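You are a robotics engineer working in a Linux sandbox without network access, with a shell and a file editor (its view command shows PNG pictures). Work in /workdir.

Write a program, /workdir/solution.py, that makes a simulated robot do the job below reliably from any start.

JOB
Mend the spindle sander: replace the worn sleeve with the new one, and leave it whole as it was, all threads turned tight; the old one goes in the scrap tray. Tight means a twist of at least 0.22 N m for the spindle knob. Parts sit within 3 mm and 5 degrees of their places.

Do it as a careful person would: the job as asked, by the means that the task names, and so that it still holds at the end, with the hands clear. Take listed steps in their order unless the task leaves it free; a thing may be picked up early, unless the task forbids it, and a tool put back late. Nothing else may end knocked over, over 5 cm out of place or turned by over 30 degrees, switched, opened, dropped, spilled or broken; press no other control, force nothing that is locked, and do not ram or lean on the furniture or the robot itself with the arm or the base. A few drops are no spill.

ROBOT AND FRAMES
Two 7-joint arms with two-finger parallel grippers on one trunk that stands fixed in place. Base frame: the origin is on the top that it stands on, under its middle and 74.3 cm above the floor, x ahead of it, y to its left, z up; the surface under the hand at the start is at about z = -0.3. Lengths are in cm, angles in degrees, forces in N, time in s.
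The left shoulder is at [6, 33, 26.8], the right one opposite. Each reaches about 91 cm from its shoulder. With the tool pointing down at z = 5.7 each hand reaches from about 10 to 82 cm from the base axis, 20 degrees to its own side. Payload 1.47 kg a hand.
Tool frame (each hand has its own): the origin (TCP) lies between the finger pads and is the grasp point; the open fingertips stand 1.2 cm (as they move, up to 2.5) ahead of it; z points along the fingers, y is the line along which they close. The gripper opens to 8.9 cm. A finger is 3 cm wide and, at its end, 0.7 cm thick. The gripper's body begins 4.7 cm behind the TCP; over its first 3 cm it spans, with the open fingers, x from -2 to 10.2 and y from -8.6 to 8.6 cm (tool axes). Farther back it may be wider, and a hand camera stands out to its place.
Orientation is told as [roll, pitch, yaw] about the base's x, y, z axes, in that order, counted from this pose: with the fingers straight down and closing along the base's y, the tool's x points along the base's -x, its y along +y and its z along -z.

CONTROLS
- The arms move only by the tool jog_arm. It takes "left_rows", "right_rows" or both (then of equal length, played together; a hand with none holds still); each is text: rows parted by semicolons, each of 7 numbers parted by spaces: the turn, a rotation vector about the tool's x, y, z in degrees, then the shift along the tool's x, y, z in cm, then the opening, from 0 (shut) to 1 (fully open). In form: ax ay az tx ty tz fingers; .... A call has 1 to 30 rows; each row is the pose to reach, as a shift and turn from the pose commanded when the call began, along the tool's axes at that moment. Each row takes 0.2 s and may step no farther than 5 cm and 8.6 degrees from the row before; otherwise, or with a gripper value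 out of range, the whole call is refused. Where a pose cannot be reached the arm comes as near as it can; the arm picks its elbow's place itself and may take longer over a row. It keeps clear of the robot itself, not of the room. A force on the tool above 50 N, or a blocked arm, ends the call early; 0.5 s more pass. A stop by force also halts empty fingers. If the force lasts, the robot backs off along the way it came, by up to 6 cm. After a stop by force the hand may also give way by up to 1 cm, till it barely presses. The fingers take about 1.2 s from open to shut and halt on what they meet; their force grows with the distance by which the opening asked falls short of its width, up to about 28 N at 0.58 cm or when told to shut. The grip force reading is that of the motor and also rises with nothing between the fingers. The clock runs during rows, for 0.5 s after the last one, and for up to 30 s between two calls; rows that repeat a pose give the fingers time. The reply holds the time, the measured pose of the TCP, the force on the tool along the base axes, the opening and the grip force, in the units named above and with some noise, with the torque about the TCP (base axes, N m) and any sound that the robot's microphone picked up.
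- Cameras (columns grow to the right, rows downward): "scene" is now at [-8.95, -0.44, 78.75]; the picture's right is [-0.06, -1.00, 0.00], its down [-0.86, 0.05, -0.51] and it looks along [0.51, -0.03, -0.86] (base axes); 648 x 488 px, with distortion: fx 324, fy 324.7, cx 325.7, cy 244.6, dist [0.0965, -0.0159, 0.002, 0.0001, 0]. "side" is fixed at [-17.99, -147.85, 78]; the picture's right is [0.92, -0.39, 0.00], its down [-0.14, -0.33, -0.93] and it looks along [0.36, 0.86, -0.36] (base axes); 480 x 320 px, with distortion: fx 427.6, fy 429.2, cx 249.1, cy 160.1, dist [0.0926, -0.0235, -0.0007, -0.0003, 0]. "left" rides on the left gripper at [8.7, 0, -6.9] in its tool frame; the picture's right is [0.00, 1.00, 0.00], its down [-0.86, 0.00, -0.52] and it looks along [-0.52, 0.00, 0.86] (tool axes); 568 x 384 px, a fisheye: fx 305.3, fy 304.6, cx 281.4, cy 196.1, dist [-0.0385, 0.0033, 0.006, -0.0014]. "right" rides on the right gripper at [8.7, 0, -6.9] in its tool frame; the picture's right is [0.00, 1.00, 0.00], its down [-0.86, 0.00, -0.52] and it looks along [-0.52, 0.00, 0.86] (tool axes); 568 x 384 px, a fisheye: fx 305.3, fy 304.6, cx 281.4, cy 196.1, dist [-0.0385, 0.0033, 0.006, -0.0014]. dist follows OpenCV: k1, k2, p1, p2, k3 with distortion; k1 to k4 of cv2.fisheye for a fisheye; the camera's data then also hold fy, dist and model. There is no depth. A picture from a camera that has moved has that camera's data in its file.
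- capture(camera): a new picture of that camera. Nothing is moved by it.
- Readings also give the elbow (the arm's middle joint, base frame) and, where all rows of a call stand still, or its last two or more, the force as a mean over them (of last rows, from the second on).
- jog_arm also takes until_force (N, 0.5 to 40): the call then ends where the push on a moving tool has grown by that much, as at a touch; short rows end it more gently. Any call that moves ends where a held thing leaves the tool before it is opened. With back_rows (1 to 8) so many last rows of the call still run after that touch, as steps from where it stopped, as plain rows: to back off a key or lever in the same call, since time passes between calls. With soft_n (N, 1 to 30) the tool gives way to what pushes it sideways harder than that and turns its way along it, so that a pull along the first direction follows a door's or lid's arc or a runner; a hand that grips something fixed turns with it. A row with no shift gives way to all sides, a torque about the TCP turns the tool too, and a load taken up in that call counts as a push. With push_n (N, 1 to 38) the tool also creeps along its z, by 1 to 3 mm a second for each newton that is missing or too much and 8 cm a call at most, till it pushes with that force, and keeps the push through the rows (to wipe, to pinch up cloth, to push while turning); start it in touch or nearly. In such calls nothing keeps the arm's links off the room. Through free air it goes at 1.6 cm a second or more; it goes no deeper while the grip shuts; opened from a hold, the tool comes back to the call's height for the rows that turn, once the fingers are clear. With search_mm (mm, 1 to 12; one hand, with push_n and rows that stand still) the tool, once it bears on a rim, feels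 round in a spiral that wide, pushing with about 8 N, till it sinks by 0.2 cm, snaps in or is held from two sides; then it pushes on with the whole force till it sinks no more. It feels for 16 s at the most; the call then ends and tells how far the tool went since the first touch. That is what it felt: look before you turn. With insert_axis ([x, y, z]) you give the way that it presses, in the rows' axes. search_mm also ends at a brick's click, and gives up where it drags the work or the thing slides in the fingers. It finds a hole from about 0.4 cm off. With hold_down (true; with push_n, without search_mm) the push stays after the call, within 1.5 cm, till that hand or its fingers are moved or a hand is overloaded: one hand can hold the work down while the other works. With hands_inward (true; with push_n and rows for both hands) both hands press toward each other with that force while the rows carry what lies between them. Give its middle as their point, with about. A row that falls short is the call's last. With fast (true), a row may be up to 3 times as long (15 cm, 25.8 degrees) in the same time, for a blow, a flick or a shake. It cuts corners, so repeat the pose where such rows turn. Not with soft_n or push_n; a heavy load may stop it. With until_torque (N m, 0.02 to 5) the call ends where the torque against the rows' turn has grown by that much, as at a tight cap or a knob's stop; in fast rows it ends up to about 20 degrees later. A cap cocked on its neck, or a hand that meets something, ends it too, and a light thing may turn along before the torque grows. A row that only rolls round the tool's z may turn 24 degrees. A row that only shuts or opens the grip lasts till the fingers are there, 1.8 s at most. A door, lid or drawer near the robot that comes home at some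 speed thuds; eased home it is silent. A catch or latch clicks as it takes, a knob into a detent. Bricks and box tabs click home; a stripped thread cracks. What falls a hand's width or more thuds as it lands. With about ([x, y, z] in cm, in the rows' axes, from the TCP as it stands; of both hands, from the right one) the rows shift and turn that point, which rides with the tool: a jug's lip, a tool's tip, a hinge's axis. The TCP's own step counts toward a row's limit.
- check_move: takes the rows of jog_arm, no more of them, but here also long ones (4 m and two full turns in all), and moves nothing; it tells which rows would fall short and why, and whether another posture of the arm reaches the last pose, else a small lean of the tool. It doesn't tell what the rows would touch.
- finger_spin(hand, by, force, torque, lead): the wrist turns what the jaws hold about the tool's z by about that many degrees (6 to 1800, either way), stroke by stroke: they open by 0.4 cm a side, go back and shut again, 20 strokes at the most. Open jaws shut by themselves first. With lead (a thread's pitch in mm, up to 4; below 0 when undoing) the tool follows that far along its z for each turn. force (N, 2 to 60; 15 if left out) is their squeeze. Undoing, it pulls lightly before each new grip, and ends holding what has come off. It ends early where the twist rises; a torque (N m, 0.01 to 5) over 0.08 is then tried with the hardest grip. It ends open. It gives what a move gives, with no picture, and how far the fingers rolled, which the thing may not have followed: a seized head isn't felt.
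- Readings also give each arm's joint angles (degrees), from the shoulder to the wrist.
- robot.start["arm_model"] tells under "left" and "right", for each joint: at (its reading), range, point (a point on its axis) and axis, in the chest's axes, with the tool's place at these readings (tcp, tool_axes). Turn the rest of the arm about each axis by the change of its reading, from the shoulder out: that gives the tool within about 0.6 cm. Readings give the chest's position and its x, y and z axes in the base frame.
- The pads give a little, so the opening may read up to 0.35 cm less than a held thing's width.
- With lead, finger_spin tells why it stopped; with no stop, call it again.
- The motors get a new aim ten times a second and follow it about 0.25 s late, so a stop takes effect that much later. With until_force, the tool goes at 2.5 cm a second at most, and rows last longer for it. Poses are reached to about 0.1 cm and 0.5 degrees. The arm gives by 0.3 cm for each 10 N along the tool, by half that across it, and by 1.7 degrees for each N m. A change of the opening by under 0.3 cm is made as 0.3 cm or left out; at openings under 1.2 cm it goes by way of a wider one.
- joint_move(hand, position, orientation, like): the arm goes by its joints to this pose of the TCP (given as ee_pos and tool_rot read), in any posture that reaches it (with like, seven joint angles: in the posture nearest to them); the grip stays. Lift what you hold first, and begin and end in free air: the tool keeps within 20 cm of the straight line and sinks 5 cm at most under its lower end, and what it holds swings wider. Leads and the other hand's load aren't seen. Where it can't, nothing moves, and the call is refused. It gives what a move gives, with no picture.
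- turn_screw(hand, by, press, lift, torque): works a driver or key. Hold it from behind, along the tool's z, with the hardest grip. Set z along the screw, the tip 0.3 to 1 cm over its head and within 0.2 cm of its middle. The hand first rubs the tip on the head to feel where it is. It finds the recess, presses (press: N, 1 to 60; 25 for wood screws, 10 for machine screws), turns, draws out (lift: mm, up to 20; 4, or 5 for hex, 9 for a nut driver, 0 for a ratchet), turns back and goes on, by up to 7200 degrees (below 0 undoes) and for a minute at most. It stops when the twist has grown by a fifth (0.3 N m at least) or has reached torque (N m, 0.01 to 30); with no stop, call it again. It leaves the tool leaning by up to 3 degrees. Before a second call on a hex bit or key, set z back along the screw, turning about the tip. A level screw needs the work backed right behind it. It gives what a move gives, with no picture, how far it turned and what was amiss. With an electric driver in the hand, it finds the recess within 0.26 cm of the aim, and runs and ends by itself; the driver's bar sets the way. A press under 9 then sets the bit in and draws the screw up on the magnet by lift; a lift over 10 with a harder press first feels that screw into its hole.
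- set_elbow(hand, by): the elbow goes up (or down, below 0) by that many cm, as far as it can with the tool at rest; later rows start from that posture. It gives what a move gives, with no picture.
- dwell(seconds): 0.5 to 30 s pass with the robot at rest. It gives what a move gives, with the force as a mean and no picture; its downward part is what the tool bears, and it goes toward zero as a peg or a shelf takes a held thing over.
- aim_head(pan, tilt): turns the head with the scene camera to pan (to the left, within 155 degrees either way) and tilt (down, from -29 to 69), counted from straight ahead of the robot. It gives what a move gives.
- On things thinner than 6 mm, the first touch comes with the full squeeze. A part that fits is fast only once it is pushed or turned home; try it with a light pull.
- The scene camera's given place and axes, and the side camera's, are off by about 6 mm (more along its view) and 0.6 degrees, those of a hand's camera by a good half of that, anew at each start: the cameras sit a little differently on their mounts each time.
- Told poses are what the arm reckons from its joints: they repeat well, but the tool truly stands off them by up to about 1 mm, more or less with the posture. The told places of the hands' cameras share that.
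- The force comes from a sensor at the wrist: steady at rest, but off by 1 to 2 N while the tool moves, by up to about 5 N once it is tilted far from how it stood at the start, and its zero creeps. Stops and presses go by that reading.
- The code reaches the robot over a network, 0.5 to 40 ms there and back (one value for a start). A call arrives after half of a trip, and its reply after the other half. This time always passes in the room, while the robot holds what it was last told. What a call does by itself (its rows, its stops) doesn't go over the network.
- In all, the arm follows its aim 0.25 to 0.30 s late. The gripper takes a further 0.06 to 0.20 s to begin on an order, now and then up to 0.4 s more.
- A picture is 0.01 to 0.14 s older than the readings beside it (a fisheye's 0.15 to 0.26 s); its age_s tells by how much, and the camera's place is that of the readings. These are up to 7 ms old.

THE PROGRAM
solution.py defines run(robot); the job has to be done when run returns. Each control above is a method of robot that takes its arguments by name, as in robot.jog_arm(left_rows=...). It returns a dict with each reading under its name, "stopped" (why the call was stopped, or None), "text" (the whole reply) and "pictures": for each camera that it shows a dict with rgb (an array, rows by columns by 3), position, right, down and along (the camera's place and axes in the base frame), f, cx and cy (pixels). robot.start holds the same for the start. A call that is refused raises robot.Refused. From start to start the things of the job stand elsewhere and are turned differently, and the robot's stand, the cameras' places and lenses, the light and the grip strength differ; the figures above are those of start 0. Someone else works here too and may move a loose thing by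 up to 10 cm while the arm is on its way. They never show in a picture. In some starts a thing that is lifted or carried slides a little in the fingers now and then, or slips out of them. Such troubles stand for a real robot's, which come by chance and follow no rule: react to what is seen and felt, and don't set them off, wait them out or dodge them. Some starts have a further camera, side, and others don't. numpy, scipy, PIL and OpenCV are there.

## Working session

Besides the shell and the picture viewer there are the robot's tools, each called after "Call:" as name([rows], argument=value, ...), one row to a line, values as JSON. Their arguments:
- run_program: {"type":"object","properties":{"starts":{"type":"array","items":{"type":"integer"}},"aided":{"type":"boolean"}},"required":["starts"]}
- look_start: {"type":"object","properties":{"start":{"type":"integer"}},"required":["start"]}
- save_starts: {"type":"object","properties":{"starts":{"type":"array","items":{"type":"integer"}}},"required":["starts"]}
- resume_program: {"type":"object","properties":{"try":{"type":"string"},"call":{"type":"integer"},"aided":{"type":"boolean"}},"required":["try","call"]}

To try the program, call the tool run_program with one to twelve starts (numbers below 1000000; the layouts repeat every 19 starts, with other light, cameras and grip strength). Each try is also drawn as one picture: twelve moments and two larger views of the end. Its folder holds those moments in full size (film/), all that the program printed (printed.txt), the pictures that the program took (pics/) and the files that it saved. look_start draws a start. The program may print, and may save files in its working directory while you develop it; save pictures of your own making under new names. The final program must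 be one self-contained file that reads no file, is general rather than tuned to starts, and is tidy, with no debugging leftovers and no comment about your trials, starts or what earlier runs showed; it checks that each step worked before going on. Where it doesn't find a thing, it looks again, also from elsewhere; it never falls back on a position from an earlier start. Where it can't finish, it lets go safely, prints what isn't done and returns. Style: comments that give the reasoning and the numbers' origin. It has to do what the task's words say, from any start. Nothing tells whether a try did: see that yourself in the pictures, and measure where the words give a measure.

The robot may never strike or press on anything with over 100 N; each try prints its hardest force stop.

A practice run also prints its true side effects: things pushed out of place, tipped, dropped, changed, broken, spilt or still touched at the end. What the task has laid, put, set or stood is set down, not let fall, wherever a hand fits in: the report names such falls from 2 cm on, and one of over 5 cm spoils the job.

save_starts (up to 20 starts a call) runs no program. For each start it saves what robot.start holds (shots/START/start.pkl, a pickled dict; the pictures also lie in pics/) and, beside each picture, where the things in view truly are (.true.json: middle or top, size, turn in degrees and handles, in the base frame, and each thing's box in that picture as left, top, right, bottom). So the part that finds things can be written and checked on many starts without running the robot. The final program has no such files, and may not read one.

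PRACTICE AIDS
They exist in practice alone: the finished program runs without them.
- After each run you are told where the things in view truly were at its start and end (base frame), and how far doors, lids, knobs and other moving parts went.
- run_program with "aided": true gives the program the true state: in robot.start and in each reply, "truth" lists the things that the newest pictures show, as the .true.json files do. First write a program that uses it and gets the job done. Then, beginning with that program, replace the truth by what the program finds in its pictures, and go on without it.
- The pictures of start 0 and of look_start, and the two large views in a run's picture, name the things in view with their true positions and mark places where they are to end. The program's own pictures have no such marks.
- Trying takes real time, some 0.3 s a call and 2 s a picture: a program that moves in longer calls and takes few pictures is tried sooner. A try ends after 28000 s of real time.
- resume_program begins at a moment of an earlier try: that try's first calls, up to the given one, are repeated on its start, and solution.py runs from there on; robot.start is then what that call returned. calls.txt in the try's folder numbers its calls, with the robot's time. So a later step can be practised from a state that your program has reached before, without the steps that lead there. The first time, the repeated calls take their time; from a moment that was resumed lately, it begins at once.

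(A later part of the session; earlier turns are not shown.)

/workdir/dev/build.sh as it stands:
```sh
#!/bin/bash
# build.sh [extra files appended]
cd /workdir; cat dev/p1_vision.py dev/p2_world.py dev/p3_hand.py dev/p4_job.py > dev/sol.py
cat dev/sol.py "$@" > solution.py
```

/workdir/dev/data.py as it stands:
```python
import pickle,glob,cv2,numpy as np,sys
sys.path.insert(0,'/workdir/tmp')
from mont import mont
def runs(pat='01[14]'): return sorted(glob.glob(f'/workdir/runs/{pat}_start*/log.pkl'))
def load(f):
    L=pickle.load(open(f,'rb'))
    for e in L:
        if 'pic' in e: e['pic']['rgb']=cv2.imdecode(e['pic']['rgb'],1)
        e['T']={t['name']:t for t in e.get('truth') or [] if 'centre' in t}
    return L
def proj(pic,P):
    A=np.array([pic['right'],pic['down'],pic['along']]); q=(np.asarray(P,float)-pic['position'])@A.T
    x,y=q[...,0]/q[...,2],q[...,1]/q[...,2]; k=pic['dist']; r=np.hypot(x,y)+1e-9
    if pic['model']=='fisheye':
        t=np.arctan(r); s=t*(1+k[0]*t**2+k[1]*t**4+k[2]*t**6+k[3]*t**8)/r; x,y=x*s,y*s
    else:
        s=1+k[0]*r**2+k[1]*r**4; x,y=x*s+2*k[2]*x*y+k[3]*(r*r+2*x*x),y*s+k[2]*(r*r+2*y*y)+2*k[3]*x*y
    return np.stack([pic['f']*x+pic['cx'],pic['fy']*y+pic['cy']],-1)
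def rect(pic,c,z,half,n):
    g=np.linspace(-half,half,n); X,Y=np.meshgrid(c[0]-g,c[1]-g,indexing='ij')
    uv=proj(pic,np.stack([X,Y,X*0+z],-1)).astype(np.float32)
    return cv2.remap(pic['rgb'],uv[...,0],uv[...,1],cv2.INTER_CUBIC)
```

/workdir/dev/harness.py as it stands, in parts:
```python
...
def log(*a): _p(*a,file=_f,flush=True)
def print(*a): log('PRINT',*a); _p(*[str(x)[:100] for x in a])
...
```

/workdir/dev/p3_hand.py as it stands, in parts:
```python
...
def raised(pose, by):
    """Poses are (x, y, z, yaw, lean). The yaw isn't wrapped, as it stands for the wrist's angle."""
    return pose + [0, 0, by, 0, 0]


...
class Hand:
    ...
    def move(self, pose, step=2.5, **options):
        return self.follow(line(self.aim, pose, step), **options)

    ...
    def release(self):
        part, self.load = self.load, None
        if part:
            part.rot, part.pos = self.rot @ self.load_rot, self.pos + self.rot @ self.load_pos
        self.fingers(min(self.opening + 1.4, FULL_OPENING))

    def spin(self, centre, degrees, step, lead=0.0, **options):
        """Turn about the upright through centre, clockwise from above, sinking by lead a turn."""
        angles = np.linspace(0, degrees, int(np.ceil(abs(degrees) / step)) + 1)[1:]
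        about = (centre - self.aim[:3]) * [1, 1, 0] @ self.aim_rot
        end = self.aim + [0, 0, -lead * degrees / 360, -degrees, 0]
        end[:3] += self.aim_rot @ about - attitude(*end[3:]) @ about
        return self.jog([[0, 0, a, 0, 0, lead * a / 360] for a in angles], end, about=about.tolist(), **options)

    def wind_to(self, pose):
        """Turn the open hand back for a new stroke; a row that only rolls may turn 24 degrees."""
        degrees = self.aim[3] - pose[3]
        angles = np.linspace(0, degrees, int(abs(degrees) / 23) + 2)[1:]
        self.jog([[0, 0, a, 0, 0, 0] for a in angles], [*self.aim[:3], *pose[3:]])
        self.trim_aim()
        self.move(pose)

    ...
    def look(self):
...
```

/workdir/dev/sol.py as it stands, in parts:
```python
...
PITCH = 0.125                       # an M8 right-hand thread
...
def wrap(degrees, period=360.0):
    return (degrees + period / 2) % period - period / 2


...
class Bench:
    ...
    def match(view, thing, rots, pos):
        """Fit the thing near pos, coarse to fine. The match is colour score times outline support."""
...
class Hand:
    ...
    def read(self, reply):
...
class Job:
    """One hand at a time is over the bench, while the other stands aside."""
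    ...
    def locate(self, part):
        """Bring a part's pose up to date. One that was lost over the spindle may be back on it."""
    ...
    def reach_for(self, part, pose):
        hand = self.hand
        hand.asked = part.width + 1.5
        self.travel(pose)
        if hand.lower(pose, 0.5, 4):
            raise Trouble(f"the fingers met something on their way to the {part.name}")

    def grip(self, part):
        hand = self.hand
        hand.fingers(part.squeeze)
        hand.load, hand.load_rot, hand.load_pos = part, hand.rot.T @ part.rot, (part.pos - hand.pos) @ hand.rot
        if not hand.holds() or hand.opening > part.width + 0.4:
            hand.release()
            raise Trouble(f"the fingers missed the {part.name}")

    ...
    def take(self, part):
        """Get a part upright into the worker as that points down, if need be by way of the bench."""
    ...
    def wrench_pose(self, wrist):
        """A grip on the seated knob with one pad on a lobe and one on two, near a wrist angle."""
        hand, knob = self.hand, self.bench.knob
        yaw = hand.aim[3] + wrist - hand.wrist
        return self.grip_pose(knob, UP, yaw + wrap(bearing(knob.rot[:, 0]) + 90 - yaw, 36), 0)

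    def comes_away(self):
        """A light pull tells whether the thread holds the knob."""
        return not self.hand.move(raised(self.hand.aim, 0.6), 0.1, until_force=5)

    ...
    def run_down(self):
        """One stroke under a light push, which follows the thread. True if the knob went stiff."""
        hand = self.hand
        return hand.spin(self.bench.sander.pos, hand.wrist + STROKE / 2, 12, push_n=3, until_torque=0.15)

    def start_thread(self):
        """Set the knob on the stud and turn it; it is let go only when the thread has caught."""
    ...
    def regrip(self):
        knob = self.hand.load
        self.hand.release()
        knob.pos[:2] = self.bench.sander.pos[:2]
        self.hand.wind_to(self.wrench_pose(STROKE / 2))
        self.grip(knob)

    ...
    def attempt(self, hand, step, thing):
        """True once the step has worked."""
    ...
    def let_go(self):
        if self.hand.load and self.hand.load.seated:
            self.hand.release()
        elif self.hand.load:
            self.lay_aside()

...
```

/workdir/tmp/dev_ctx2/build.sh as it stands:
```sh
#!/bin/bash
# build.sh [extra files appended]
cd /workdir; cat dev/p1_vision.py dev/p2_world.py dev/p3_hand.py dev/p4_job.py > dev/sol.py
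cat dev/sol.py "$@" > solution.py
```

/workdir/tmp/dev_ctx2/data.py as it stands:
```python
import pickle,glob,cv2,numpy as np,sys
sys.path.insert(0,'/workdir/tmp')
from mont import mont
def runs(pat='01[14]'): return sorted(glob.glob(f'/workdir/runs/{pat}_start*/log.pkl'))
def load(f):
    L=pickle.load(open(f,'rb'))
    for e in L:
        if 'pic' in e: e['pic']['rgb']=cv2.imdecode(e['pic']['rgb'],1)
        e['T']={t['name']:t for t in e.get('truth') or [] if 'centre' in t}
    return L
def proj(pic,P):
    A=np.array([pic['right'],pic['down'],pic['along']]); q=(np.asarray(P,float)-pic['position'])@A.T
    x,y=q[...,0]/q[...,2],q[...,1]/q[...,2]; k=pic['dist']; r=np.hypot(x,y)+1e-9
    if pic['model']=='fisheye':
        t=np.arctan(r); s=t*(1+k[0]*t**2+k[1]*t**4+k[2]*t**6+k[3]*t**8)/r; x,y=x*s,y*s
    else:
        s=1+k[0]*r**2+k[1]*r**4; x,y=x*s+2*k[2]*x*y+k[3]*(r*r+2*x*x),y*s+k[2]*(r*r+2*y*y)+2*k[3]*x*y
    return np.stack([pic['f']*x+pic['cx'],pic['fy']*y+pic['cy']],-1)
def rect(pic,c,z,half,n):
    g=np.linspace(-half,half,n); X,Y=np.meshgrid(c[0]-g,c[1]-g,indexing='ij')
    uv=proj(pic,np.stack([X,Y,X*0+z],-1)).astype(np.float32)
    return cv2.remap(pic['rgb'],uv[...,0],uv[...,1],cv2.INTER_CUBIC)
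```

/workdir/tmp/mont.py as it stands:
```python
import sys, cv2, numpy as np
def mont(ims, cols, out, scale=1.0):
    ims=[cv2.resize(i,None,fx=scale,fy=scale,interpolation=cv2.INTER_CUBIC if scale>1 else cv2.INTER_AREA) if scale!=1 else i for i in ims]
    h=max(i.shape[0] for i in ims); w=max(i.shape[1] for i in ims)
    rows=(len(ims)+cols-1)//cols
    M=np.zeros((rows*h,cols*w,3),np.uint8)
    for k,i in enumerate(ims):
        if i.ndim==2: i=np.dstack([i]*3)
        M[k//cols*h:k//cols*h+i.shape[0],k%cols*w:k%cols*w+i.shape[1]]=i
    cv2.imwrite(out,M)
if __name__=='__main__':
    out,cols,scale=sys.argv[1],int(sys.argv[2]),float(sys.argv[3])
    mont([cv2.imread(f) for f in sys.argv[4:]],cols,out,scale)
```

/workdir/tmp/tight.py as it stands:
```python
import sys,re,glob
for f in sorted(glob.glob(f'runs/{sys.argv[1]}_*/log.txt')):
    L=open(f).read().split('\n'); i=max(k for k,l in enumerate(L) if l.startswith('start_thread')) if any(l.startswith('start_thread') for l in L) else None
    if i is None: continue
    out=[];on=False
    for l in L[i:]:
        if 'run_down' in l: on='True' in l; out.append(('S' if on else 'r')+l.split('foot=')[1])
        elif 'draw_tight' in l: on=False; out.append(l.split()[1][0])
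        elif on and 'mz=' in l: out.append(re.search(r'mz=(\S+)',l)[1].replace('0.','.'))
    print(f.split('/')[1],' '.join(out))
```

Call:
run_program(starts=[17,18,8,2,3,6,7,9], aided=true)

```text
start 17: the program ran to its end; ended at 602 s after 348 calls; force stops 0; side effects: none; picture: runs/022_start17/film.png
truly, at the start (base frame, cm): new sleeve middle [24.9, 19.7, 3.3], turned 71.0 degrees; drum washer middle [27.8, 0.3, 12.2], turned -95.0 degrees; spindle knob middle [27.8, 0.1, 13.9], turned -95.0 degrees; worn sleeve middle [27.8, 0.3, 7.9], turned -95.0 degrees; scrap tray top [26.0, -21.6, -0.1], turned -95.0 degrees; leaflet middle [52.6, -18.1, 12.8], turned -89.0 degrees; pale diagonal middle [37.4, 41.1, 1.4], turned -95.0 degrees; pale diagonal middle [41.9, 40.8, 1.4], turned -95.0 degrees; pale diagonal middle [32.9, 41.5, 1.4], turned -95.0 degrees; diagonal holder middle [35.2, 41.3, 0.3], turned -95.0 degrees; scrap tray middle [26.0, -21.6, 1.5], turned -95.0 degrees; pale diagonal middle [28.4, 41.9, 1.4], turned -95.0 degrees
truly, at the end (base frame, cm): new sleeve middle [27.8, 0.2, 7.9], turned 67.0 degrees; drum washer middle [27.7, 0.3, 12.2], turned -89.0 degrees; spindle knob middle [27.6, 0.2, 13.9], turned -161.0 degrees; worn sleeve middle [25.8, -21.6, 3.7], turned -169.0 degrees; scrap tray top [26.0, -21.6, -0.1], turned -95.0 degrees; scrap tray middle [26.0, -21.6, 1.5], turned -95.0 degrees; leaflet middle [52.6, -18.1, 12.8], turned -89.0 degrees
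Trouble: the knob doesn't catch the thread
The sander has its new sleeve and the knob is tight; the worn sleeve is in the scrap tray.

start 18: the program ran to its end; ended at 553 s after 325 calls; force stops 0; side effects: none; picture: runs/022_start18/film.png
truly, at the start (base frame, cm): new sleeve middle [17.5, 16.5, 3.3], turned 150.0 degrees; drum washer middle [26.3, -0.4, 12.2], turned -94.0 degrees; spindle knob middle [26.3, -0.6, 13.9], turned -94.0 degrees; worn sleeve middle [26.3, -0.4, 7.9], turned -94.0 degrees; scrap tray top [24.7, -22.4, -0.1], turned -94.0 degrees; leaflet middle [49.8, -24.0, 12.8], turned -83.0 degrees; scrap tray middle [24.7, -22.4, 1.5], turned -94.0 degrees
truly, at the end (base frame, cm): new sleeve middle [26.4, -0.5, 7.9], turned 152.0 degrees; drum washer middle [26.4, -0.4, 12.2], turned -48.0 degrees; spindle knob middle [26.2, -0.5, 13.9], turned -128.0 degrees; worn sleeve middle [24.8, -22.2, 3.7], turned -94.0 degrees; scrap tray top [24.7, -22.4, -0.1], turned -94.0 degrees; scrap tray middle [24.7, -22.4, 1.5], turned -94.0 degrees; leaflet middle [49.8, -24.0, 12.8], turned -83.0 degrees
The sander has its new sleeve and the knob is tight; the worn sleeve is in the scrap tray.

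start 8: the program ran to its end; ended at 539 s after 325 calls; force stops 0; side effects: none; picture: runs/022_start8/film.png
truly, at the start (base frame, cm): new sleeve middle [44.4, 21.7, 2.8], turned -131.0 degrees; drum washer middle [22.9, 9.4, 11.7], turned -91.0 degrees; spindle knob middle [22.9, 9.2, 13.4], turned -91.0 degrees; worn sleeve middle [22.9, 9.4, 7.4], turned -91.0 degrees; scrap tray top [22.5, -12.6, -0.6], turned -91.0 degrees; leaflet middle [48.3, -8.3, 12.3], turned -83.0 degrees; pale diagonal middle [34.4, 50.7, 0.9], turned -91.0 degrees; pale diagonal middle [29.9, 50.7, 0.9], turned -91.0 degrees; pale diagonal middle [25.4, 50.8, 0.9], turned -91.0 degrees; diagonal holder middle [27.6, 50.8, -0.2], turned -91.0 degrees; pale diagonal middle [20.9, 50.9, 0.9], turned -91.0 degrees; scrap tray middle [22.5, -12.6, 1.0], turned -91.0 degrees
truly, at the end (base frame, cm): new sleeve middle [22.9, 9.3, 7.4], turned -161.0 degrees; drum washer middle [22.8, 9.3, 11.7], turned -92.0 degrees; spindle knob middle [22.8, 9.4, 13.4], turned 147.0 degrees; worn sleeve middle [22.7, -12.5, 3.2], turned -106.0 degrees; scrap tray top [22.5, -12.6, -0.6], turned -91.0 degrees; scrap tray middle [22.5, -12.6, 1.0], turned -91.0 degrees; leaflet middle [48.3, -8.3, 12.3], turned -83.0 degrees
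Trouble: the new sleeve is no longer where it was seen
The sander has its new sleeve and the knob is tight; the worn sleeve is in the scrap tray.

start 2: the program ran to its end; ended at 521 s after 302 calls; force stops 0; side effects: none; picture: runs/022_start2/film.png
truly, at the start (base frame, cm): new sleeve middle [43.6, 23.3, 3.8], turned -58.0 degrees; drum washer middle [32.8, 1.1, 12.6], turned -94.0 degrees; spindle knob middle [32.8, 1.0, 14.3], turned -94.0 degrees; worn sleeve middle [32.8, 1.1, 8.4], turned -94.0 degrees; scrap tray top [31.1, -20.8, 0.4], turned -94.0 degrees; leaflet middle [58.2, -25.9, 13.2], turned -93.0 degrees; scrap tray middle [31.1, -20.8, 2.0], turned -94.0 degrees; pale diagonal middle [37.8, 42.4, 1.9], turned -94.0 degrees; pale diagonal middle [33.3, 42.7, 1.9], turned -94.0 degrees; pale diagonal middle [42.3, 42.0, 1.9], turned -94.0 degrees; diagonal holder middle [40.0, 42.2, 0.8], turned -94.0 degrees; pale diagonal middle [46.7, 41.7, 1.9], turned -94.0 degrees
truly, at the end (base frame, cm): new sleeve middle [32.8, 1.1, 8.4], turned -84.0 degrees; drum washer middle [32.8, 1.2, 12.6], turned -76.0 degrees; spindle knob middle [32.9, 1.2, 14.3], turned 34.0 degrees; worn sleeve middle [31.3, -20.7, 4.2], turned -94.0 degrees; scrap tray top [31.1, -20.8, 0.4], turned -94.0 degrees; scrap tray middle [31.1, -20.8, 2.0], turned -94.0 degrees; leaflet middle [58.2, -25.9, 13.2], turned -93.0 degrees
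The sander has its new sleeve and the knob is tight; the worn sleeve is in the scrap tray.

start 3: the program ran to its end; ended at 544 s after 342 calls; force stops 0; side effects: none; picture: runs/022_start3/film.png
truly, at the start (base frame, cm): new sleeve middle [25.7, 20.0, 3.2], turned -161.0 degrees; drum washer middle [26.3, 0.5, 12.1], turned -86.0 degrees; spindle knob middle [26.3, 0.4, 13.8], turned -86.0 degrees; worn sleeve middle [26.3, 0.5, 7.8], turned -86.0 degrees; scrap tray top [27.7, -21.4, -0.2], turned -86.0 degrees; leaflet middle [48.4, -23.6, 12.7], turned -86.0 degrees; scrap tray middle [27.7, -21.4, 1.4], turned -86.0 degrees; pale diagonal middle [34.2, 42.7, 1.3], turned -86.0 degrees; pale diagonal middle [29.7, 42.4, 1.3], turned -86.0 degrees
truly, at the end (base frame, cm): new sleeve middle [26.2, 0.5, 7.8], turned 30.0 degrees; drum washer middle [26.2, 0.5, 12.1], turned 80.0 degrees; spindle knob middle [26.3, 0.7, 13.8], turned 79.0 degrees; worn sleeve middle [27.8, -21.6, 3.6], turned -86.0 degrees; scrap tray top [27.7, -21.4, -0.2], turned -86.0 degrees; scrap tray middle [27.7, -21.4, 1.4], turned -86.0 degrees; leaflet middle [48.4, -23.6, 12.7], turned -86.0 degrees
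The sander has its new sleeve and the knob is tight; the worn sleeve is in the scrap tray.

start 6: the program ran to its end; ended at 598 s after 357 calls; force stops 0; side effects: none; picture: runs/022_start6/film.png
truly, at the start (base frame, cm): new sleeve middle [43.1, 21.3, 3.3], turned -65.0 degrees; drum washer middle [28.0, 9.8, 12.1], turned -89.0 degrees; spindle knob middle [28.0, 9.6, 13.8], turned -89.0 degrees; worn sleeve middle [28.0, 9.8, 7.9], turned -89.0 degrees; scrap tray top [28.4, -12.2, -0.1], turned -89.0 degrees; leaflet middle [54.3, -16.4, 12.7], turned -84.0 degrees; scrap tray middle [28.4, -12.2, 1.5], turned -89.0 degrees
truly, at the end (base frame, cm): new sleeve middle [27.9, 9.8, 7.9], turned 105.0 degrees; drum washer middle [27.9, 9.8, 12.1], turned 80.0 degrees; spindle knob middle [28.1, 9.8, 13.8], turned 1.0 degrees; worn sleeve middle [28.5, -12.0, 3.7], turned -89.0 degrees; scrap tray top [28.4, -12.2, -0.1], turned -89.0 degrees; scrap tray middle [28.4, -12.2, 1.5], turned -89.0 degrees; leaflet middle [54.3, -16.4, 12.7], turned -84.0 degrees
The sander has its new sleeve and the knob is tight; the worn sleeve is in the scrap tray.

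start 7: the program ran to its end; ended at 508 s after 302 calls; force stops 0; side effects: none; picture: runs/022_start7/film.png
truly, at the start (base frame, cm): new sleeve middle [20.6, 17.7, 3.4], turned -16.0 degrees; drum washer middle [32.2, 0.0, 12.2], turned -87.0 degrees; spindle knob middle [32.2, -0.1, 13.9], turned -87.0 degrees; worn sleeve middle [32.2, 0.0, 8.0], turned -87.0 degrees; scrap tray top [33.2, -22.0, 0.0], turned -87.0 degrees; leaflet middle [57.4, -12.5, 12.8], turned -84.0 degrees; scrap tray middle [33.2, -22.0, 1.6], turned -87.0 degrees
truly, at the end (base frame, cm): new sleeve middle [32.2, 0.1, 8.0], turned -23.0 degrees; drum washer middle [32.2, 0.1, 12.2], turned -113.0 degrees; spindle knob middle [32.4, 0.0, 13.9], turned 12.0 degrees; worn sleeve middle [33.3, -22.1, 3.8], turned -87.0 degrees; scrap tray top [33.2, -22.0, 0.0], turned -87.0 degrees; leaflet middle [57.4, -12.5, 12.8], turned -84.0 degrees; scrap tray middle [33.2, -22.0, 1.6], turned -87.0 degrees
The sander has its new sleeve and the knob is tight; the worn sleeve is in the scrap tray.

start 9: the program ran to its end; ended at 513 s after 300 calls; force stops 0; side effects: none; picture: runs/022_start9/film.png
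truly, at the start (base frame, cm): new sleeve middle [27.1, 20.2, 3.4], turned -10.0 degrees; drum washer middle [26.7, 4.7, 12.2], turned -97.0 degrees; spindle knob middle [26.7, 4.6, 13.9], turned -97.0 degrees; worn sleeve middle [26.7, 4.7, 8.0], turned -97.0 degrees; scrap tray top [24.1, -17.1, 0.0], turned -97.0 degrees; leaflet middle [47.5, -16.4, 12.8], turned -103.0 degrees; scrap tray middle [24.1, -17.1, 1.6], turned -97.0 degrees
truly, at the end (base frame, cm): new sleeve middle [26.7, 4.7, 8.0], turned -11.0 degrees; drum washer middle [26.7, 4.6, 12.2], turned -83.0 degrees; spindle knob middle [26.9, 4.8, 13.9], turned 31.0 degrees; worn sleeve middle [24.3, -17.0, 3.8], turned -97.0 degrees; scrap tray top [24.1, -17.1, 0.0], turned -97.0 degrees; scrap tray middle [24.1, -17.1, 1.6], turned -97.0 degrees; leaflet middle [47.5, -16.4, 12.8], turned -103.0 degrees
The sander has its new sleeve and the knob is tight; the worn sleeve is in the scrap tray.
```

```bash
cd /workdir && cp dev/sol.py tmp/sol_022.py; python3 tmp/tight.py 022 | sed -E 's/( r1[0-9.]+)+ S/ S/'; cat > tmp/stats.py <<'E'
import sys,re,glob,numpy as np,collections
S=collections.defaultdict(list)
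for f in sorted(sum([glob.glob(f'runs/{a}_*/log.txt') for a in sys.argv[1:]],[])):
    L=open(f).read().split('\n'); st=f.split('/')[1]; part=''; fm=(0,''); first=False
    for l in L:
        if l.startswith(('put_on','fasten','scrap','take_off')): part=l.split(' ',1)[1].strip()
        m=re.match(r'  locate (.*) seated=(\w+) sup=\(\[([\d.]+).*z=(\S+)',l)
        if m: S['locate sup '+m[1]].append(float(m[3])); S['locate z '+m[1]].append(float(m[4]))
        m=re.match(r'  sight (.*) True match=\(\[([\d.]+)',l)
        if m: S['sight '+m[1]].append(float(m[2]))
        if re.match(r'  sight (.*) False',l): print(st,l[:80])
        m=re.match(r'  check_load (.*) sup=\(\[([\d.]+).*err=\[(.*?)\]',l)
        if m: e=eval(m[3]); S['load sup '+m[1]].append(float(m[2])); S['load err '+m[1]].append(np.hypot(e[0],e[1])); S['load ez '+m[1]].append(e[2])
        m=re.match(r'  grip (.*) sup=\(\[([\d.]+)',l)
        if m: S['grip sup '+m[1]].append(float(m[2]))
        if 'search_mm' in l: S['search '+part].append(1)
        m=re.search(r' f=\[(.*?)\]',l)
        if m: fm=max(fm,(np.linalg.norm(eval(m[1])),l))
        m=re.search(r'q3,7=(\S+),',l)
        if m: S['swing'].append(float(m[1]))
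    S['max force'].append(fm[0])
    if fm[0]>14: print(st,fm[1][:170])
for k in sorted(S): print(f'{k:24s} n={len(S[k])}',np.round(np.percentile(S[k],[0,50,100]),2))
E
python3 tmp/stats.py 022;  grep -B15 'PRINT Tr' runs/022_start17/log.txt | grep -v pic# | sed -E "s/ t=\S+//; s/ g=\S+//; s/'//g; s/stopped in.*(\[the|$)/STOP/" | cut -c1-190
```

```text
022_start17 S13.20 .16 .2 .17 .24 .16 .22 .23 .25 .26 .28 .27 .41 .36 .38 .44 .46 T T
022_start18 S12.85 .34 .36 .51 .59 T T
022_start2 S12.88 .09 .12 .57 .74 T T
022_start3 S12.79 .08 .04 .09 .11 .15 .15 .19 .19 .13 .12 .1 .14 .15 .19 .18 .14 .18 .15 .14 .14 .13 .19 .03 .12 .12 .06 .11 .13 .18 .13 .12 .14 F S12.72 .15 .16 .22 .19 .19 .22 .23 .22 .31 .31 .32 .33 .37 T T
022_start6 S12.79 .06 .08 .09 .1 .12 .12 .13 .12 .12 .17 .19 .18 .17 .21 .22 .24 .21 .23 .22 .25 .23 .2 .24 .2 .23 .23 .24 .2 .18 .22 .19 .22 F S12.75 .11 .33 .26 .37 .17 .47 .22 .29 .53 .36 T T
022_start7 S12.72 .07 .44 .09 .04 .08 .27 .79 .69 T T
022_start8 S12.83 .37 .49 .54 T T
022_start9 S13.13 .27 .31 .66 .79 T T
022_start7     250 jog l {'push_n': 3, 'until_torque': 0.15} t=409.9 p=[32.19, -0.14, 16.27] r=[0.0, -0.2, -10.2] f=[11.0, 9.5, 1.3] mz=0.01 o=3.68 g=28.2 q3,7=32,-141  
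grip sup knob            n=9 [0.69 0.76 0.83]
grip sup new sleeve      n=9 [0.94 0.96 0.98]
grip sup washer          n=8 [0.88 0.94 0.97]
load err knob            n=21 [0.01 0.15 0.5 ]
load err new sleeve      n=20 [0.01 0.09 0.29]
load err washer          n=16 [0.01 0.08 0.16]
load err worn sleeve     n=8 [0.01 0.07 0.1 ]
load ez knob             n=21 [-0.38 -0.03  0.23]
load ez new sleeve       n=20 [-0.35 -0.14  0.15]
load ez washer           n=16 [-0.02  0.03  0.11]
load ez worn sleeve      n=8 [-0.07 -0.03  0.02]
load sup knob            n=21 [0.75 0.81 0.84]
load sup new sleeve      n=20 [0.8 1.  1. ]
load sup washer          n=16 [0.9  0.98 1.  ]
load sup worn sleeve     n=8 [0.82 0.89 0.98]
locate sup knob          n=16 [0.73 0.79 0.84]
locate sup new sleeve    n=8 [0.9  0.95 0.97]
locate sup washer        n=8 [0.81 0.88 0.94]
locate z knob            n=16 [13.09 13.1  13.18]
locate z new sleeve      n=8 [4.59 4.61 4.64]
locate z washer          n=8 [12.21 12.23 12.25]
max force                n=8 [ 5.35 11.21 14.59]
search knob              n=9 [1. 1. 1.]
search new sleeve        n=2 [1. 1. 1.]
search washer            n=3 [1. 1. 1.]
sight knob               n=17 [0.79 0.88 0.93]
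sight new sleeve         n=19 [0.5  0.69 0.74]
sight sander             n=24 [0.39 0.96 1.  ]
sight scrap tray         n=16 [0.39 0.51 0.64]
sight washer             n=16 [0.55 0.82 0.85]
sight worn sleeve        n=8 [0.48 0.51 0.58]
swing                    n=1744 [-52.  14.  74.]
slip_on
  check_load knob sup=([0.81, 0.8, 0.8], 4) in=[-0.55, -0.09, 1.98] tilt=1.3 foot=[-0.07, -0.57, 14.43] err=[-0.04, -0.45, -0.37] truetilt=0
    246 jog l  p=[27.9, 0.91, 17.07] r=[0.2, 0.0, -92.7] f=[-0.5, 0.2, -0.2] mz=0.0 o=3.76 q3,7=48,131  
  check_load knob sup=([0.8, 0.77], 2) in=[-0.58, -0.12, 1.98] tilt=1.6 foot=[-0.01, -0.02, 14.28] err=[-0.07, -0.5, -0.32] truetilt=0
    249 jog l  p=[27.89, 0.9, 17.06] r=[0.2, 0.1, -92.7] f=[-0.5, 0.0, -0.4] mz=0.0 o=3.76 q3,7=48,131  
    250 jog l {until_force: 2.5} p=[27.93, 0.95, 16.32] r=[0.1, 0.1, -92.7] f=[-0.3, 0.3, 0.0] mz=0.0 o=3.76 q3,7=49,131  
    251 jog l {until_force: 2.5} p=[27.94, 0.95, 16.24] r=[0.2, 0.1, -92.7] f=[-0.7, 0.4, 0.6] mz=0.01 o=3.76 q3,7=49,131 STOP
    252 jog l {push_n: 5, search_mm: 4} p=[27.87, 0.62, 16.3] r=[0.6, 0.3, -90.5] f=[-3.6, 1.5, 11.0] mz=-0.01 o=3.68 q3,7=50,134  [the left tool went since the first touch: [-0.07, -0.32, 0
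  check_load knob sup=([0.81, 0.78, 0.77], 14) in=[-0.63, -0.12, 1.98] tilt=4.0 foot=[0.03, -0.4, 13.52] err=[0.08, -0.4, -0.28] truetilt=5
    255 jog l {push_n: 3, until_torque: 0.15} p=[27.42, 0.41, 16.32] r=[0.3, -0.2, -9.4] f=[0.9, 0.5, 2.9] mz=0.01 o=3.68 q3,7=18,-136  
  run_down False foot=13.55
    256 jog l {until_force: 5} p=[27.35, 0.5, 16.74] r=[0.2, -0.2, -9.0] f=[-0.2, 0.2, -0.3] mz=0.0 o=3.68 q3,7=18,-136  
PRINT Trouble: the knob doesnt catch the thread
```

```bash
cd /workdir && sed -i "s/on=False; out.append(l.split()\[1\]\[0\])/on='True' in l; out.append(l.split()[1][0])/" tmp/tight.py && python3 tmp/tight.py 022 | sed -E 's/ r1.*[0-9] T (.*) T.*/ \1/'; for s in 3 6; do awk '/run_down True/{p=1} p' runs/022_start$s/log.txt | grep jog | awk 'NR%6==1' | sed -E 's/.* p=(\[[^]]*\]) r=(\[[^]]*\]) f=(\[[^]]*\]) (mz=\S+) (o=\S+) (g=\S+).*/\1 \2 \3 \4 \5 \6/'; python3 - <<E
import sys; sys.path.insert(0,'dev')
from data import *
L=load('runs/022_start$s/log.pkl')
for e in L[-2:]: print({n:(t['yaw'],t.get('foot_top_z')) for n,t in e['T'].items() if n in ('new sleeve','drum washer','spindle knob')})
E
done
```

```text
022_start17 .01 .0 .01 .01 .65 .7
022_start18 -.01 -.01 .0 .0 .19 .29 .38 .19 .46 .47
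022_start2 .02 .0 .02 .17 .65 .65
022_start3 .01 .02 .02 .0 .29 .22 .15 .46 .58
022_start6 .0 -.01 .01 -.01 .68 -.03 .04 .0 -.02 .07 -.04 .0 .03 .0 .25 .26 .47 .45
022_start7 -.01 .01 .0 -.14 .62 .65
022_start8 .01 .01 .0 .08 .1 .53 .52
022_start9 .02 .02 .02 .16 .34 .69 .61
[26.4, 0.56, 14.98] [0.1, 0.4, 87.4] [-0.4, -0.6, 0.5] mz=0.08 o=3.67 g=24.5
[26.39, 0.49, 14.97] [0.1, 0.3, 63.4] [-0.6, -0.7, 0.1] mz=0.19 o=3.67 g=24.3
[26.37, 0.44, 14.96] [0.0, 0.3, 39.6] [-0.3, -1.8, 0.3] mz=0.15 o=3.67 g=24.3
[26.33, 0.41, 14.96] [0.0, 0.3, 15.5] [-0.2, -1.6, 0.2] mz=0.14 o=3.67 g=23.8
[26.28, 0.39, 14.98] [0.0, 0.1, -8.7] [-0.3, -1.6, 0.3] mz=0.12 o=3.67 g=24.1
[26.2, 0.41, 14.97] [0.0, 0.0, -32.4] [-0.8, -1.4, 0.4] mz=0.12 o=3.67 g=24.0
[26.39, 0.61, 14.97] [0.1, 0.1, 95.4] [-0.5, -0.6, 0.0] mz=0.03 o=3.67 g=24.2
[26.4, 0.53, 14.96] [0.1, 0.1, 71.7] [-0.3, -0.7, 0.1] mz=0.22 o=3.67 g=23.8
[26.38, 0.48, 14.96] [0.1, 0.1, 48.1] [-0.3, -0.3, 0.5] mz=0.33 o=3.67 g=24.4
[26.12, 0.52, 14.97] [-0.2, -0.1, -103.4] [-5.7, 1.6, 2.8] mz=0.29 o=3.67 g=23.3
[26.31, 0.51, 19.43] [0.2, -0.1, 121.8] [-0.6, -0.1, 0.0] mz=0.01 o=5.04 g=0.0
{'new sleeve': (-177.0, [4.0, 11.6]), 'drum washer': (-117.0, [11.6, 12.5]), 'spindle knob': (-112.0, [13.1, 15.8])}
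{'new sleeve': (30.0, [4.0, 11.6]), 'drum washer': (80.0, [11.6, 12.5]), 'spindle knob': (79.0, [12.5, 15.0])}
[27.83, 9.65, 15.05] [0.1, -0.1, 91.0] [-0.2, 0.7, 0.4] mz=0.06 o=3.68 g=27.4
[27.8, 9.72, 15.04] [0.1, -0.1, 67.1] [-0.2, 0.9, 0.2] mz=0.13 o=3.68 g=26.4
[27.8, 9.81, 15.04] [0.0, -0.1, 43.1] [-0.9, 0.7, -0.2] mz=0.17 o=3.68 g=26.9
[27.82, 9.87, 15.04] [0.0, 0.0, 19.1] [-0.9, -3.3, 0.0] mz=0.22 o=3.68 g=26.4
[27.87, 9.91, 15.04] [-0.1, 0.0, -4.7] [-0.1, -3.5, 0.0] mz=0.23 o=3.68 g=26.5
[27.93, 9.94, 15.04] [-0.1, 0.0, -28.7] [0.2, -3.2, 0.1] mz=0.19 o=3.68 g=27.3
[28.0, 9.91, 15.13] [-0.3, -0.1, -176.2] [-0.6, 0.6, 1.7] mz=-0.04 o=3.68 g=28.1
[28.05, 9.88, 15.13] [-0.3, 0.0, 160.8] [-0.2, -0.6, -0.2] mz=0.47 o=3.68 g=28.1
[28.06, 9.87, 15.1] [0.2, 0.4, -70.8] [0.1, 0.0, 0.1] mz=-0.01 o=5.15 g=0.0
[27.83, 9.8, 15.08] [-0.2, 0.2, -86.9] [-3.9, 3.4, 4.4] mz=0.0 o=3.68 g=27.9
[27.85, 9.86, 15.08] [-0.2, 0.3, -110.6] [-3.9, 3.0, 4.5] mz=0.0 o=3.68 g=27.7
[27.97, 9.78, 19.54] [-0.3, -0.1, 133.7] [-0.3, 0.0, 0.2] mz=-0.02 o=5.06 g=0.1
{'new sleeve': (-100.0, [4.1, 11.7]), 'drum washer': (-121.0, [11.7, 12.6]), 'spindle knob': (-132.0, [13.2, 15.7])}
{'new sleeve': (105.0, [4.1, 11.7]), 'drum washer': (80.0, [11.6, 12.5]), 'spindle knob': (1.0, [12.5, 15.0])}
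```

```bash
cd /workdir/dev && cat > x1.py <<'E'
def _st(job):
    job.look(); t=_TR['spindle knob']; return t['yaw'],round(t['foot_top_z'][0]-job.bench.z,2)
def _run(robot):
    job=Job(robot); b=job.bench; h=job.left; k=b.knob
    job.hand,job.idle=job.right,job.left
    job.attempt(h,job.survey,b.new); _p('start',_st(job)); job.attempt(h,job.take_off,k); job.attempt(h,job.take_off,b.washer)
    job.attempt(h,lambda k:(job.locate(k),job.take(k),job.start_thread()),k); out=[]
    for i in range(20):
        job.regrip(); a=h.aim[3]; st=job.run_down(); out.append(round(a-h.aim[3]))
        if st: break
    _p(out,_st(job)); job.regrip()
    for j in range(5):
        o=[]
        for i in range(8): h.spin(b.sander.pos,4,4); o.append(float(h.moment[2]))
        _p(o,_st(job),'rest',h.moment[2],h.opening)
        if min(o[-3:])>.5: break
    job.regrip(); o=[]
    for i in range(7): h.spin(b.sander.pos,-4,4); o.append(float(h.moment[2]))
    _p('back',o,_st(job),'away',job.comes_away()); h.release()
E
cd .. && dev/build.sh dev/harness.py dev/x1.py
```

```text
(no output)
```

Call:
run_program(starts=[3,9], aided=true)

```text
start 3: the program ran to its end; ended at 342 s after 194 calls; force stops 0; side effects: none; picture: runs/023_start3/film.png
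truly, at the start (base frame, cm): new sleeve middle [25.7, 20.0, 3.2], turned -161.0 degrees; drum washer middle [26.3, 0.5, 12.1], turned -86.0 degrees; spindle knob middle [26.3, 0.4, 13.8], turned -86.0 degrees; worn sleeve middle [26.3, 0.5, 7.8], turned -86.0 degrees; scrap tray top [27.7, -21.4, -0.2], turned -86.0 degrees; leaflet middle [48.4, -23.6, 12.7], turned -86.0 degrees; scrap tray middle [27.7, -21.4, 1.4], turned -86.0 degrees; pale diagonal middle [34.2, 42.7, 1.3], turned -86.0 degrees; pale diagonal middle [29.7, 42.4, 1.3], turned -86.0 degrees
truly, at the end (base frame, cm): rubber drum middle [26.3, 0.5, 7.8], turned -86.0 degrees; new sleeve middle [25.7, 20.0, 3.2], turned -161.0 degrees; drum washer middle [32.1, 29.0, -0.1], turned -86.0 degrees; spindle knob middle [26.1, 0.5, 13.8], turned -173.0 degrees; worn sleeve middle [26.3, 0.5, 7.8], turned -86.0 degrees; scrap tray top [27.7, -21.4, -0.2], turned -86.0 degrees; scrap tray middle [27.7, -21.4, 1.4], turned -86.0 degrees; leaflet middle [48.4, -23.6, 12.7], turned -86.0 degrees; pale diagonal middle [25.2, 42.1, 1.3], turned -86.0 degrees; pale diagonal middle [20.8, 41.8, 1.3], turned -86.0 degrees; pale diagonal middle [29.7, 42.4, 1.3], turned -86.0 degrees; diagonal holder middle [27.5, 42.2, 0.2], turned -86.0 degrees; pale diagonal middle [34.2, 42.7, 1.3], turned -86.0 degrees
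start (-86.0, np.float64(13.08))
[286, 287, 287, 288, 288, 158] (173.0, np.float64(13.08))
[0.24, 0.27, 0.3, 0.47, 0.78, 0.73, 0.58, 0.61] (159.0, np.float64(13.08)) rest 0.52 3.81
back [-0.3, -0.28, -0.22, -0.16, -0.14, -0.09, -0.04] (-173.0, np.float64(13.08)) away False

start 9: the program ran to its end; ended at 331 s after 193 calls; force stops 1, the hardest at 50 N; side effects: none; picture: runs/023_start9/film.png
truly, at the start (base frame, cm): new sleeve middle [27.1, 20.2, 3.4], turned -10.0 degrees; drum washer middle [26.7, 4.7, 12.2], turned -97.0 degrees; spindle knob middle [26.7, 4.6, 13.9], turned -97.0 degrees; worn sleeve middle [26.7, 4.7, 8.0], turned -97.0 degrees; scrap tray top [24.1, -17.1, 0.0], turned -97.0 degrees; leaflet middle [47.5, -16.4, 12.8], turned -103.0 degrees; scrap tray middle [24.1, -17.1, 1.6], turned -97.0 degrees
truly, at the end (base frame, cm): rubber drum middle [26.7, 4.7, 7.9], turned -97.0 degrees; new sleeve middle [27.1, 20.2, 3.4], turned -10.0 degrees; drum washer middle [33.1, 33.1, 0.0], turned -97.0 degrees; spindle knob middle [26.8, 4.8, 13.9], turned 59.0 degrees; worn sleeve middle [26.7, 4.7, 8.0], turned -97.0 degrees; scrap tray top [24.1, -17.1, 0.0], turned -97.0 degrees; scrap tray middle [24.1, -17.1, 1.6], turned -97.0 degrees; leaflet middle [47.5, -16.4, 12.8], turned -103.0 degrees
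start (-97.0, np.float64(13.14))
[264, 284, 255, 285, 255, 256] (47.0, np.float64(13.14))
[0.25, 0.26, 0.28, 0.3, 0.83, 0.71, 0.62, 0.64] (31.0, np.float64(13.14)) rest 0.59 3.8
back [-0.29, -0.27, -0.2, -0.16, -0.12, -0.08, -0.04] (59.0, np.float64(13.14)) away False
```

```bash
cd /workdir; cat > tmp/turns.py <<'E'
import sys,re,glob
for f in sorted(sum([glob.glob(f'runs/{a}_*/log.txt') for a in sys.argv[1:]],[])):
    L=open(f).read().split('\n'); I=[k for k,l in enumerate(L) if l.startswith('start_thread')]
    if not I: continue
    tot=0; y0=None; on=False; marks=[]; z=None
    for l in L[I[-1]:]:
        m=re.search(r' jog l (.*?) t=.* p=\[.*, (\S+)\] r=\[.*, (\S+)\] f=.* mz=(\S+) o=(\S+)',l)
        if 'run_down True' in l: marks.append(f'S{tot:.0f}')
        if 'draw_tight' in l: marks.append(f'{l.split()[1][0]}{tot:.0f}')
        if not m: continue
        y=float(m[3]); on|='until_torque' in m[1]
        if on and float(m[5])<4.2 and y0 is not None:
            d=(y0-y+20)%360-20; tot+=max(d,0) if d>2 else 0
        y0=y
    print(f.split('/')[1],*marks)
E
python3 tmp/turns.py 023 019 022; cd dev; cat > x1.py <<'E'
def _y(job):
    job.look(); return _TR['spindle knob']['yaw']
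def _run(robot):
    job=Job(robot); b=job.bench; h=job.left; k=b.knob
    job.hand,job.idle=job.right,job.left
    job.attempt(h,job.survey,b.new); job.locate(k); y0=_TR['spindle knob']['yaw']
    job.reach_for(k,job.wrench_pose(140)); job.grip(k); job.regrip(); h.move(raised(h.aim,0.3)); h0=h.aim[3]
    for j in range(6):
        o=[]
        for i in range(8): h.spin(b.sander.pos,4,4); o.append(float(h.moment[2]))
        _p(o,round(h0-h.aim[3]),(y0-_y(job))%360,robot.dwell(seconds=.5)['left_contact_force'],h.opening)
        if min(o[-3:])>.5: break
    job.regrip(); h.move(raised(h.aim,0.3)); o=[]
    for i in range(10): h.spin(b.sander.pos,-4,4); o.append(float(h.moment[2]))
    _p('back',o,(y0-_y(job))%360); h.release()
E
cd .. && dev/build.sh dev/harness.py dev/x1.py; grep -B3 -A3 'passed its limit' runs/023_start9/log.txt | cut -c1-220
```

```text
019_start1 S1859 T1870
019_start10 S1859 T1873
019_start12 S1855 T1866
019_start16 S1866 T1873
019_start4 S1860 T1874
019_start5 S1900 T1938
022_start17 S1953 T2016 T2023
022_start18 S2008 T2023 T2046
022_start2 S1871 T1885 T1892
022_start3 S1614 F1742 S1898 T1949 T1968
022_start6 S1700 F1827 S1934 T1972 T2027
022_start7 S1873 T1903 T1910
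022_start8 S1852 T1863 T1873
022_start9 S1875 T1889 T1900
023_start3 S1872
023_start9 S1870
  check_load knob sup=([0.75, 0.75, 0.75], 25) in=[0.05, 0.07, 1.56] tilt=0.2 foot=[0.06, 0.08, 14.77] err=[0.01, 0.08, -0.02] truetilt=0
    126 jog l  t=208.4 p=[26.64, 4.71, 16.6] r=[-0.2, 0.0, -89.9] f=[0.1, 0.0, -0.1] mz=0.01 o=3.8 g=27.7 q3,7=40,128  
    127 jog l {'until_force': 2.5} t=210.5 p=[26.68, 4.78, 16.11] r=[-0.2, 0.0, -89.8] f=[0.2, -0.1, -0.1] mz=0.04 o=3.8 g=27.4 q3,7=41,128 stopped in row 7 (left hand): the force on the tool changed by as much as was as
    128 jog l {'push_n': 5, 'search_mm': 4} t=224.1 p=[26.71, 4.8, 16.45] r=[1.2, -0.2, -92.9] f=[-2.2, -0.2, 1.7] mz=0.01 o=3.83 g=26.9 q3,7=40,126 stopped in row 3 (left hand): the force on the tool passed its limit at
    130 pic#14 left
  check_load knob sup=([0.73, 0.72, 0.71], 25) in=[0.09, 0.07, 1.83] tilt=1.7 foot=[0.13, 0.07, 13.81] err=[0.07, 0.11, 0.02] truetilt=3
    131 jog l {'push_n': 3, 'until_torque': 0.15} t=230.7 p=[26.74, 4.72, 16.24] r=[-0.7, -1.0, -2.7] f=[-0.8, -2.3, 2.0] mz=0.05 o=3.8 g=27.6 q3,7=-1,-128  ['stops so far: 1, the hardest at 50 N']
```

Call:
run_program(starts=[1,16,5], aided=true)

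```text
start 1: the program ran to its end; ended at 113 s after 101 calls; force stops 0; side effects: none; picture: runs/024_start1/film.png
truly, at the start (base frame, cm): new sleeve middle [17.1, 27.2, 3.2], turned -20.0 degrees; drum washer middle [22.2, 4.1, 12.0], turned -87.0 degrees; spindle knob middle [22.2, 4.0, 13.7], turned -87.0 degrees; worn sleeve middle [22.2, 4.1, 7.8], turned -87.0 degrees; scrap tray top [23.2, -17.8, -0.2], turned -87.0 degrees; leaflet middle [43.6, -21.1, 12.6], turned -85.0 degrees; pale diagonal middle [31.1, 46.1, 1.3], turned -87.0 degrees; pale diagonal middle [26.6, 45.9, 1.3], turned -87.0 degrees; pale diagonal middle [22.1, 45.7, 1.3], turned -87.0 degrees; diagonal holder middle [24.3, 45.8, 0.2], turned -87.0 degrees; pale diagonal middle [17.6, 45.5, 1.3], turned -87.0 degrees
truly, at the end (base frame, cm): new sleeve middle [17.1, 27.2, 3.2], turned -20.0 degrees; drum washer middle [22.2, 4.1, 12.0], turned -92.0 degrees; spindle knob middle [22.1, 4.1, 13.7], turned -144.0 degrees; worn sleeve middle [22.2, 4.1, 7.8], turned -90.0 degrees; scrap tray top [23.2, -17.8, -0.2], turned -87.0 degrees; scrap tray middle [23.2, -17.8, 1.4], turned -87.0 degrees; leaflet middle [43.6, -21.1, 12.6], turned -85.0 degrees; pale diagonal middle [22.1, 45.7, 1.3], turned -87.0 degrees; pale diagonal middle [26.6, 45.9, 1.3], turned -87.0 degrees; diagonal holder middle [24.3, 45.8, 0.2], turned -87.0 degrees
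[0.15, 0.16, 0.16, 0.19, 0.17, 0.2, 0.19, 0.2] 32 32.0 [2.0, -3.4, -7.1] 3.69
[0.23, 0.25, 0.24, 0.28, 0.34, 0.34, 0.41, 0.36] 64 64.0 [1.3, -3.5, -7.1] 3.69
[0.41, 0.46, 0.56, 0.62, 0.65, 0.67, 0.61, 0.77] 96 94.0 [-0.4, -3.5, -7.5] 3.72
back [-0.71, -0.62, -0.52, -0.37, -0.32, -0.36, -0.3, -0.36, -0.3, -0.3] 57.0

start 16: the program ran to its end; ended at 108 s after 99 calls; force stops 0; side effects: none; picture: runs/024_start16/film.png
truly, at the start (base frame, cm): new sleeve middle [36.6, 5.0, 3.1], turned 69.0 degrees; drum washer middle [26.7, -7.3, 11.9], turned -93.0 degrees; spindle knob middle [26.7, -7.5, 13.6], turned -93.0 degrees; worn sleeve middle [26.7, -7.3, 7.7], turned -93.0 degrees; scrap tray top [25.7, -29.3, -0.3], turned -93.0 degrees; leaflet middle [46.2, -36.2, 12.5], turned -96.0 degrees; scrap tray middle [25.7, -29.3, 1.3], turned -93.0 degrees
truly, at the end (base frame, cm): new sleeve middle [36.6, 5.0, 3.1], turned 69.0 degrees; drum washer middle [26.7, -7.3, 11.9], turned -96.0 degrees; spindle knob middle [26.6, -7.4, 13.6], turned -150.0 degrees; worn sleeve middle [26.7, -7.3, 7.6], turned -95.0 degrees; scrap tray top [25.7, -29.3, -0.3], turned -93.0 degrees; scrap tray middle [25.7, -29.3, 1.3], turned -93.0 degrees; leaflet middle [46.2, -36.2, 12.5], turned -96.0 degrees; pale diagonal middle [30.4, 34.0, 1.2], turned -93.0 degrees; pale diagonal middle [25.9, 34.2, 1.2], turned -93.0 degrees; pale diagonal middle [34.9, 33.8, 1.2], turned -93.0 degrees; diagonal holder middle [32.6, 33.9, 0.1], turned -93.0 degrees
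[0.1, 0.12, 0.15, 0.16, 0.16, 0.18, 0.22, 0.21] 32 31.0 [1.8, -3.1, -6.5] 3.68
[0.18, 0.24, 0.21, 0.27, 0.28, 0.33, 0.4, 0.38] 64 63.0 [0.8, -2.1, -7.2] 3.68
[0.42, 0.46, 0.57, 0.58, 0.47, 0.65, 0.68, 0.7] 96 91.0 [-2.5, 1.0, -8.2] 3.77
back [-0.33, -0.58, -0.53, -0.46, -0.51, -0.18, -0.43, -0.26, -0.35, -0.17] 57.0

start 5: the program ran to its end; ended at 110 s after 101 calls; force stops 0; side effects: none; picture: runs/024_start5/film.png
truly, at the start (base frame, cm): new sleeve middle [25.2, 20.8, 3.4], turned -116.0 degrees; drum washer middle [34.5, -0.3, 12.2], turned -86.0 degrees; spindle knob middle [34.5, -0.5, 13.9], turned -86.0 degrees; worn sleeve middle [34.5, -0.3, 8.0], turned -86.0 degrees; scrap tray top [36.0, -22.3, 0.0], turned -86.0 degrees; scrap tray middle [36.0, -22.3, 1.6], turned -86.0 degrees; leaflet middle [58.6, -19.1, 12.8], turned -81.0 degrees
truly, at the end (base frame, cm): new sleeve middle [25.2, 20.8, 3.4], turned -116.0 degrees; drum washer middle [34.5, -0.3, 12.2], turned -90.0 degrees; spindle knob middle [34.4, -0.4, 13.9], turned -142.0 degrees; worn sleeve middle [34.5, -0.3, 8.0], turned -88.0 degrees; scrap tray top [36.0, -22.3, 0.0], turned -86.0 degrees; scrap tray middle [36.0, -22.3, 1.6], turned -86.0 degrees; leaflet middle [58.6, -19.1, 12.8], turned -81.0 degrees; pale diagonal middle [33.4, 41.2, 1.5], turned -86.0 degrees; pale diagonal middle [37.9, 41.5, 1.5], turned -86.0 degrees; diagonal holder middle [35.7, 41.4, 0.4], turned -86.0 degrees
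[0.1, 0.12, 0.12, 0.15, 0.13, 0.17, 0.16, 0.19] 32 32.0 [2.7, -5.0, -8.1] 3.68
[0.19, 0.22, 0.22, 0.23, 0.28, 0.26, 0.28, 0.22] 64 63.0 [-1.1, 1.5, -5.4] 3.68
[0.41, 0.5, 0.3, 0.49, 0.42, 0.64, 0.59, 0.78] 96 92.0 [2.1, -2.2, -6.4] 3.72
back [-0.49, -0.63, -0.62, -0.29, -0.41, -0.18, -0.42, -0.38, -0.15, -0.26] 56.0
```

```bash
cd /workdir/dev && cat > meas.py <<'E'
def _y(job):
    job.look(); return _TR['spindle knob']['yaw']
_F=[0]; _read=Hand.read
def _rd(s,r): _read(s,r); _F[0]=r['left_contact_force'][2]
Hand.read=_rd
def _measure(job,tag):
    b=job.bench; h=job.left; k=b.knob; job.locate(k); y0=_TR['spindle knob']['yaw']; pose=job.wrench_pose(-140); job.reach_for(k,pose); tot=0; o=[]
    for s in range(6):
        job.grip(k); a=280
        if s==0:
            for i in range(8): h.spin(b.sander.pos,-4,4); o.append(str(h.moment[2])[2:])
            a-=32
        h.spin(b.sander.pos,-a,18,PITCH); tot+=280; h.release(); k.pos[:2]=b.sander.pos[:2]; h.wind_to(job.wrench_pose(-140))
    job.grip(k); h.move(raised(h.aim,0.25)); fs=[]
    for i in range(56):
        h.spin(b.sander.pos,-5,5,PITCH); tot+=5; fs.append(_F[0])
        if _F[0]>-1.5:
            h.move(raised(h.aim,0.2))
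            if _F[0]>-1.5: break
    y=_y(job); _p(tag,'free after',tot+wrap(y-y0-tot),'back',*o); k.seated=False
E
cat > x1.py <<'E'
def _run(robot):
    job=Job(robot); b=job.bench; h=job.left; k=b.knob
    job.hand,job.idle=job.right,job.left
    job.attempt(h,job.survey,b.new); _measure(job,'start')
    job.attempt(h,job.fasten,k); _measure(job,'normal')
    job.attempt(h,job.take_off,b.washer)
    job.attempt(h,job.fasten,k); _measure(job,'no washer'); job.let_go()
E
cd .. && dev/build.sh dev/harness.py dev/meas.py dev/x1.py
```

```text
(no output)
```

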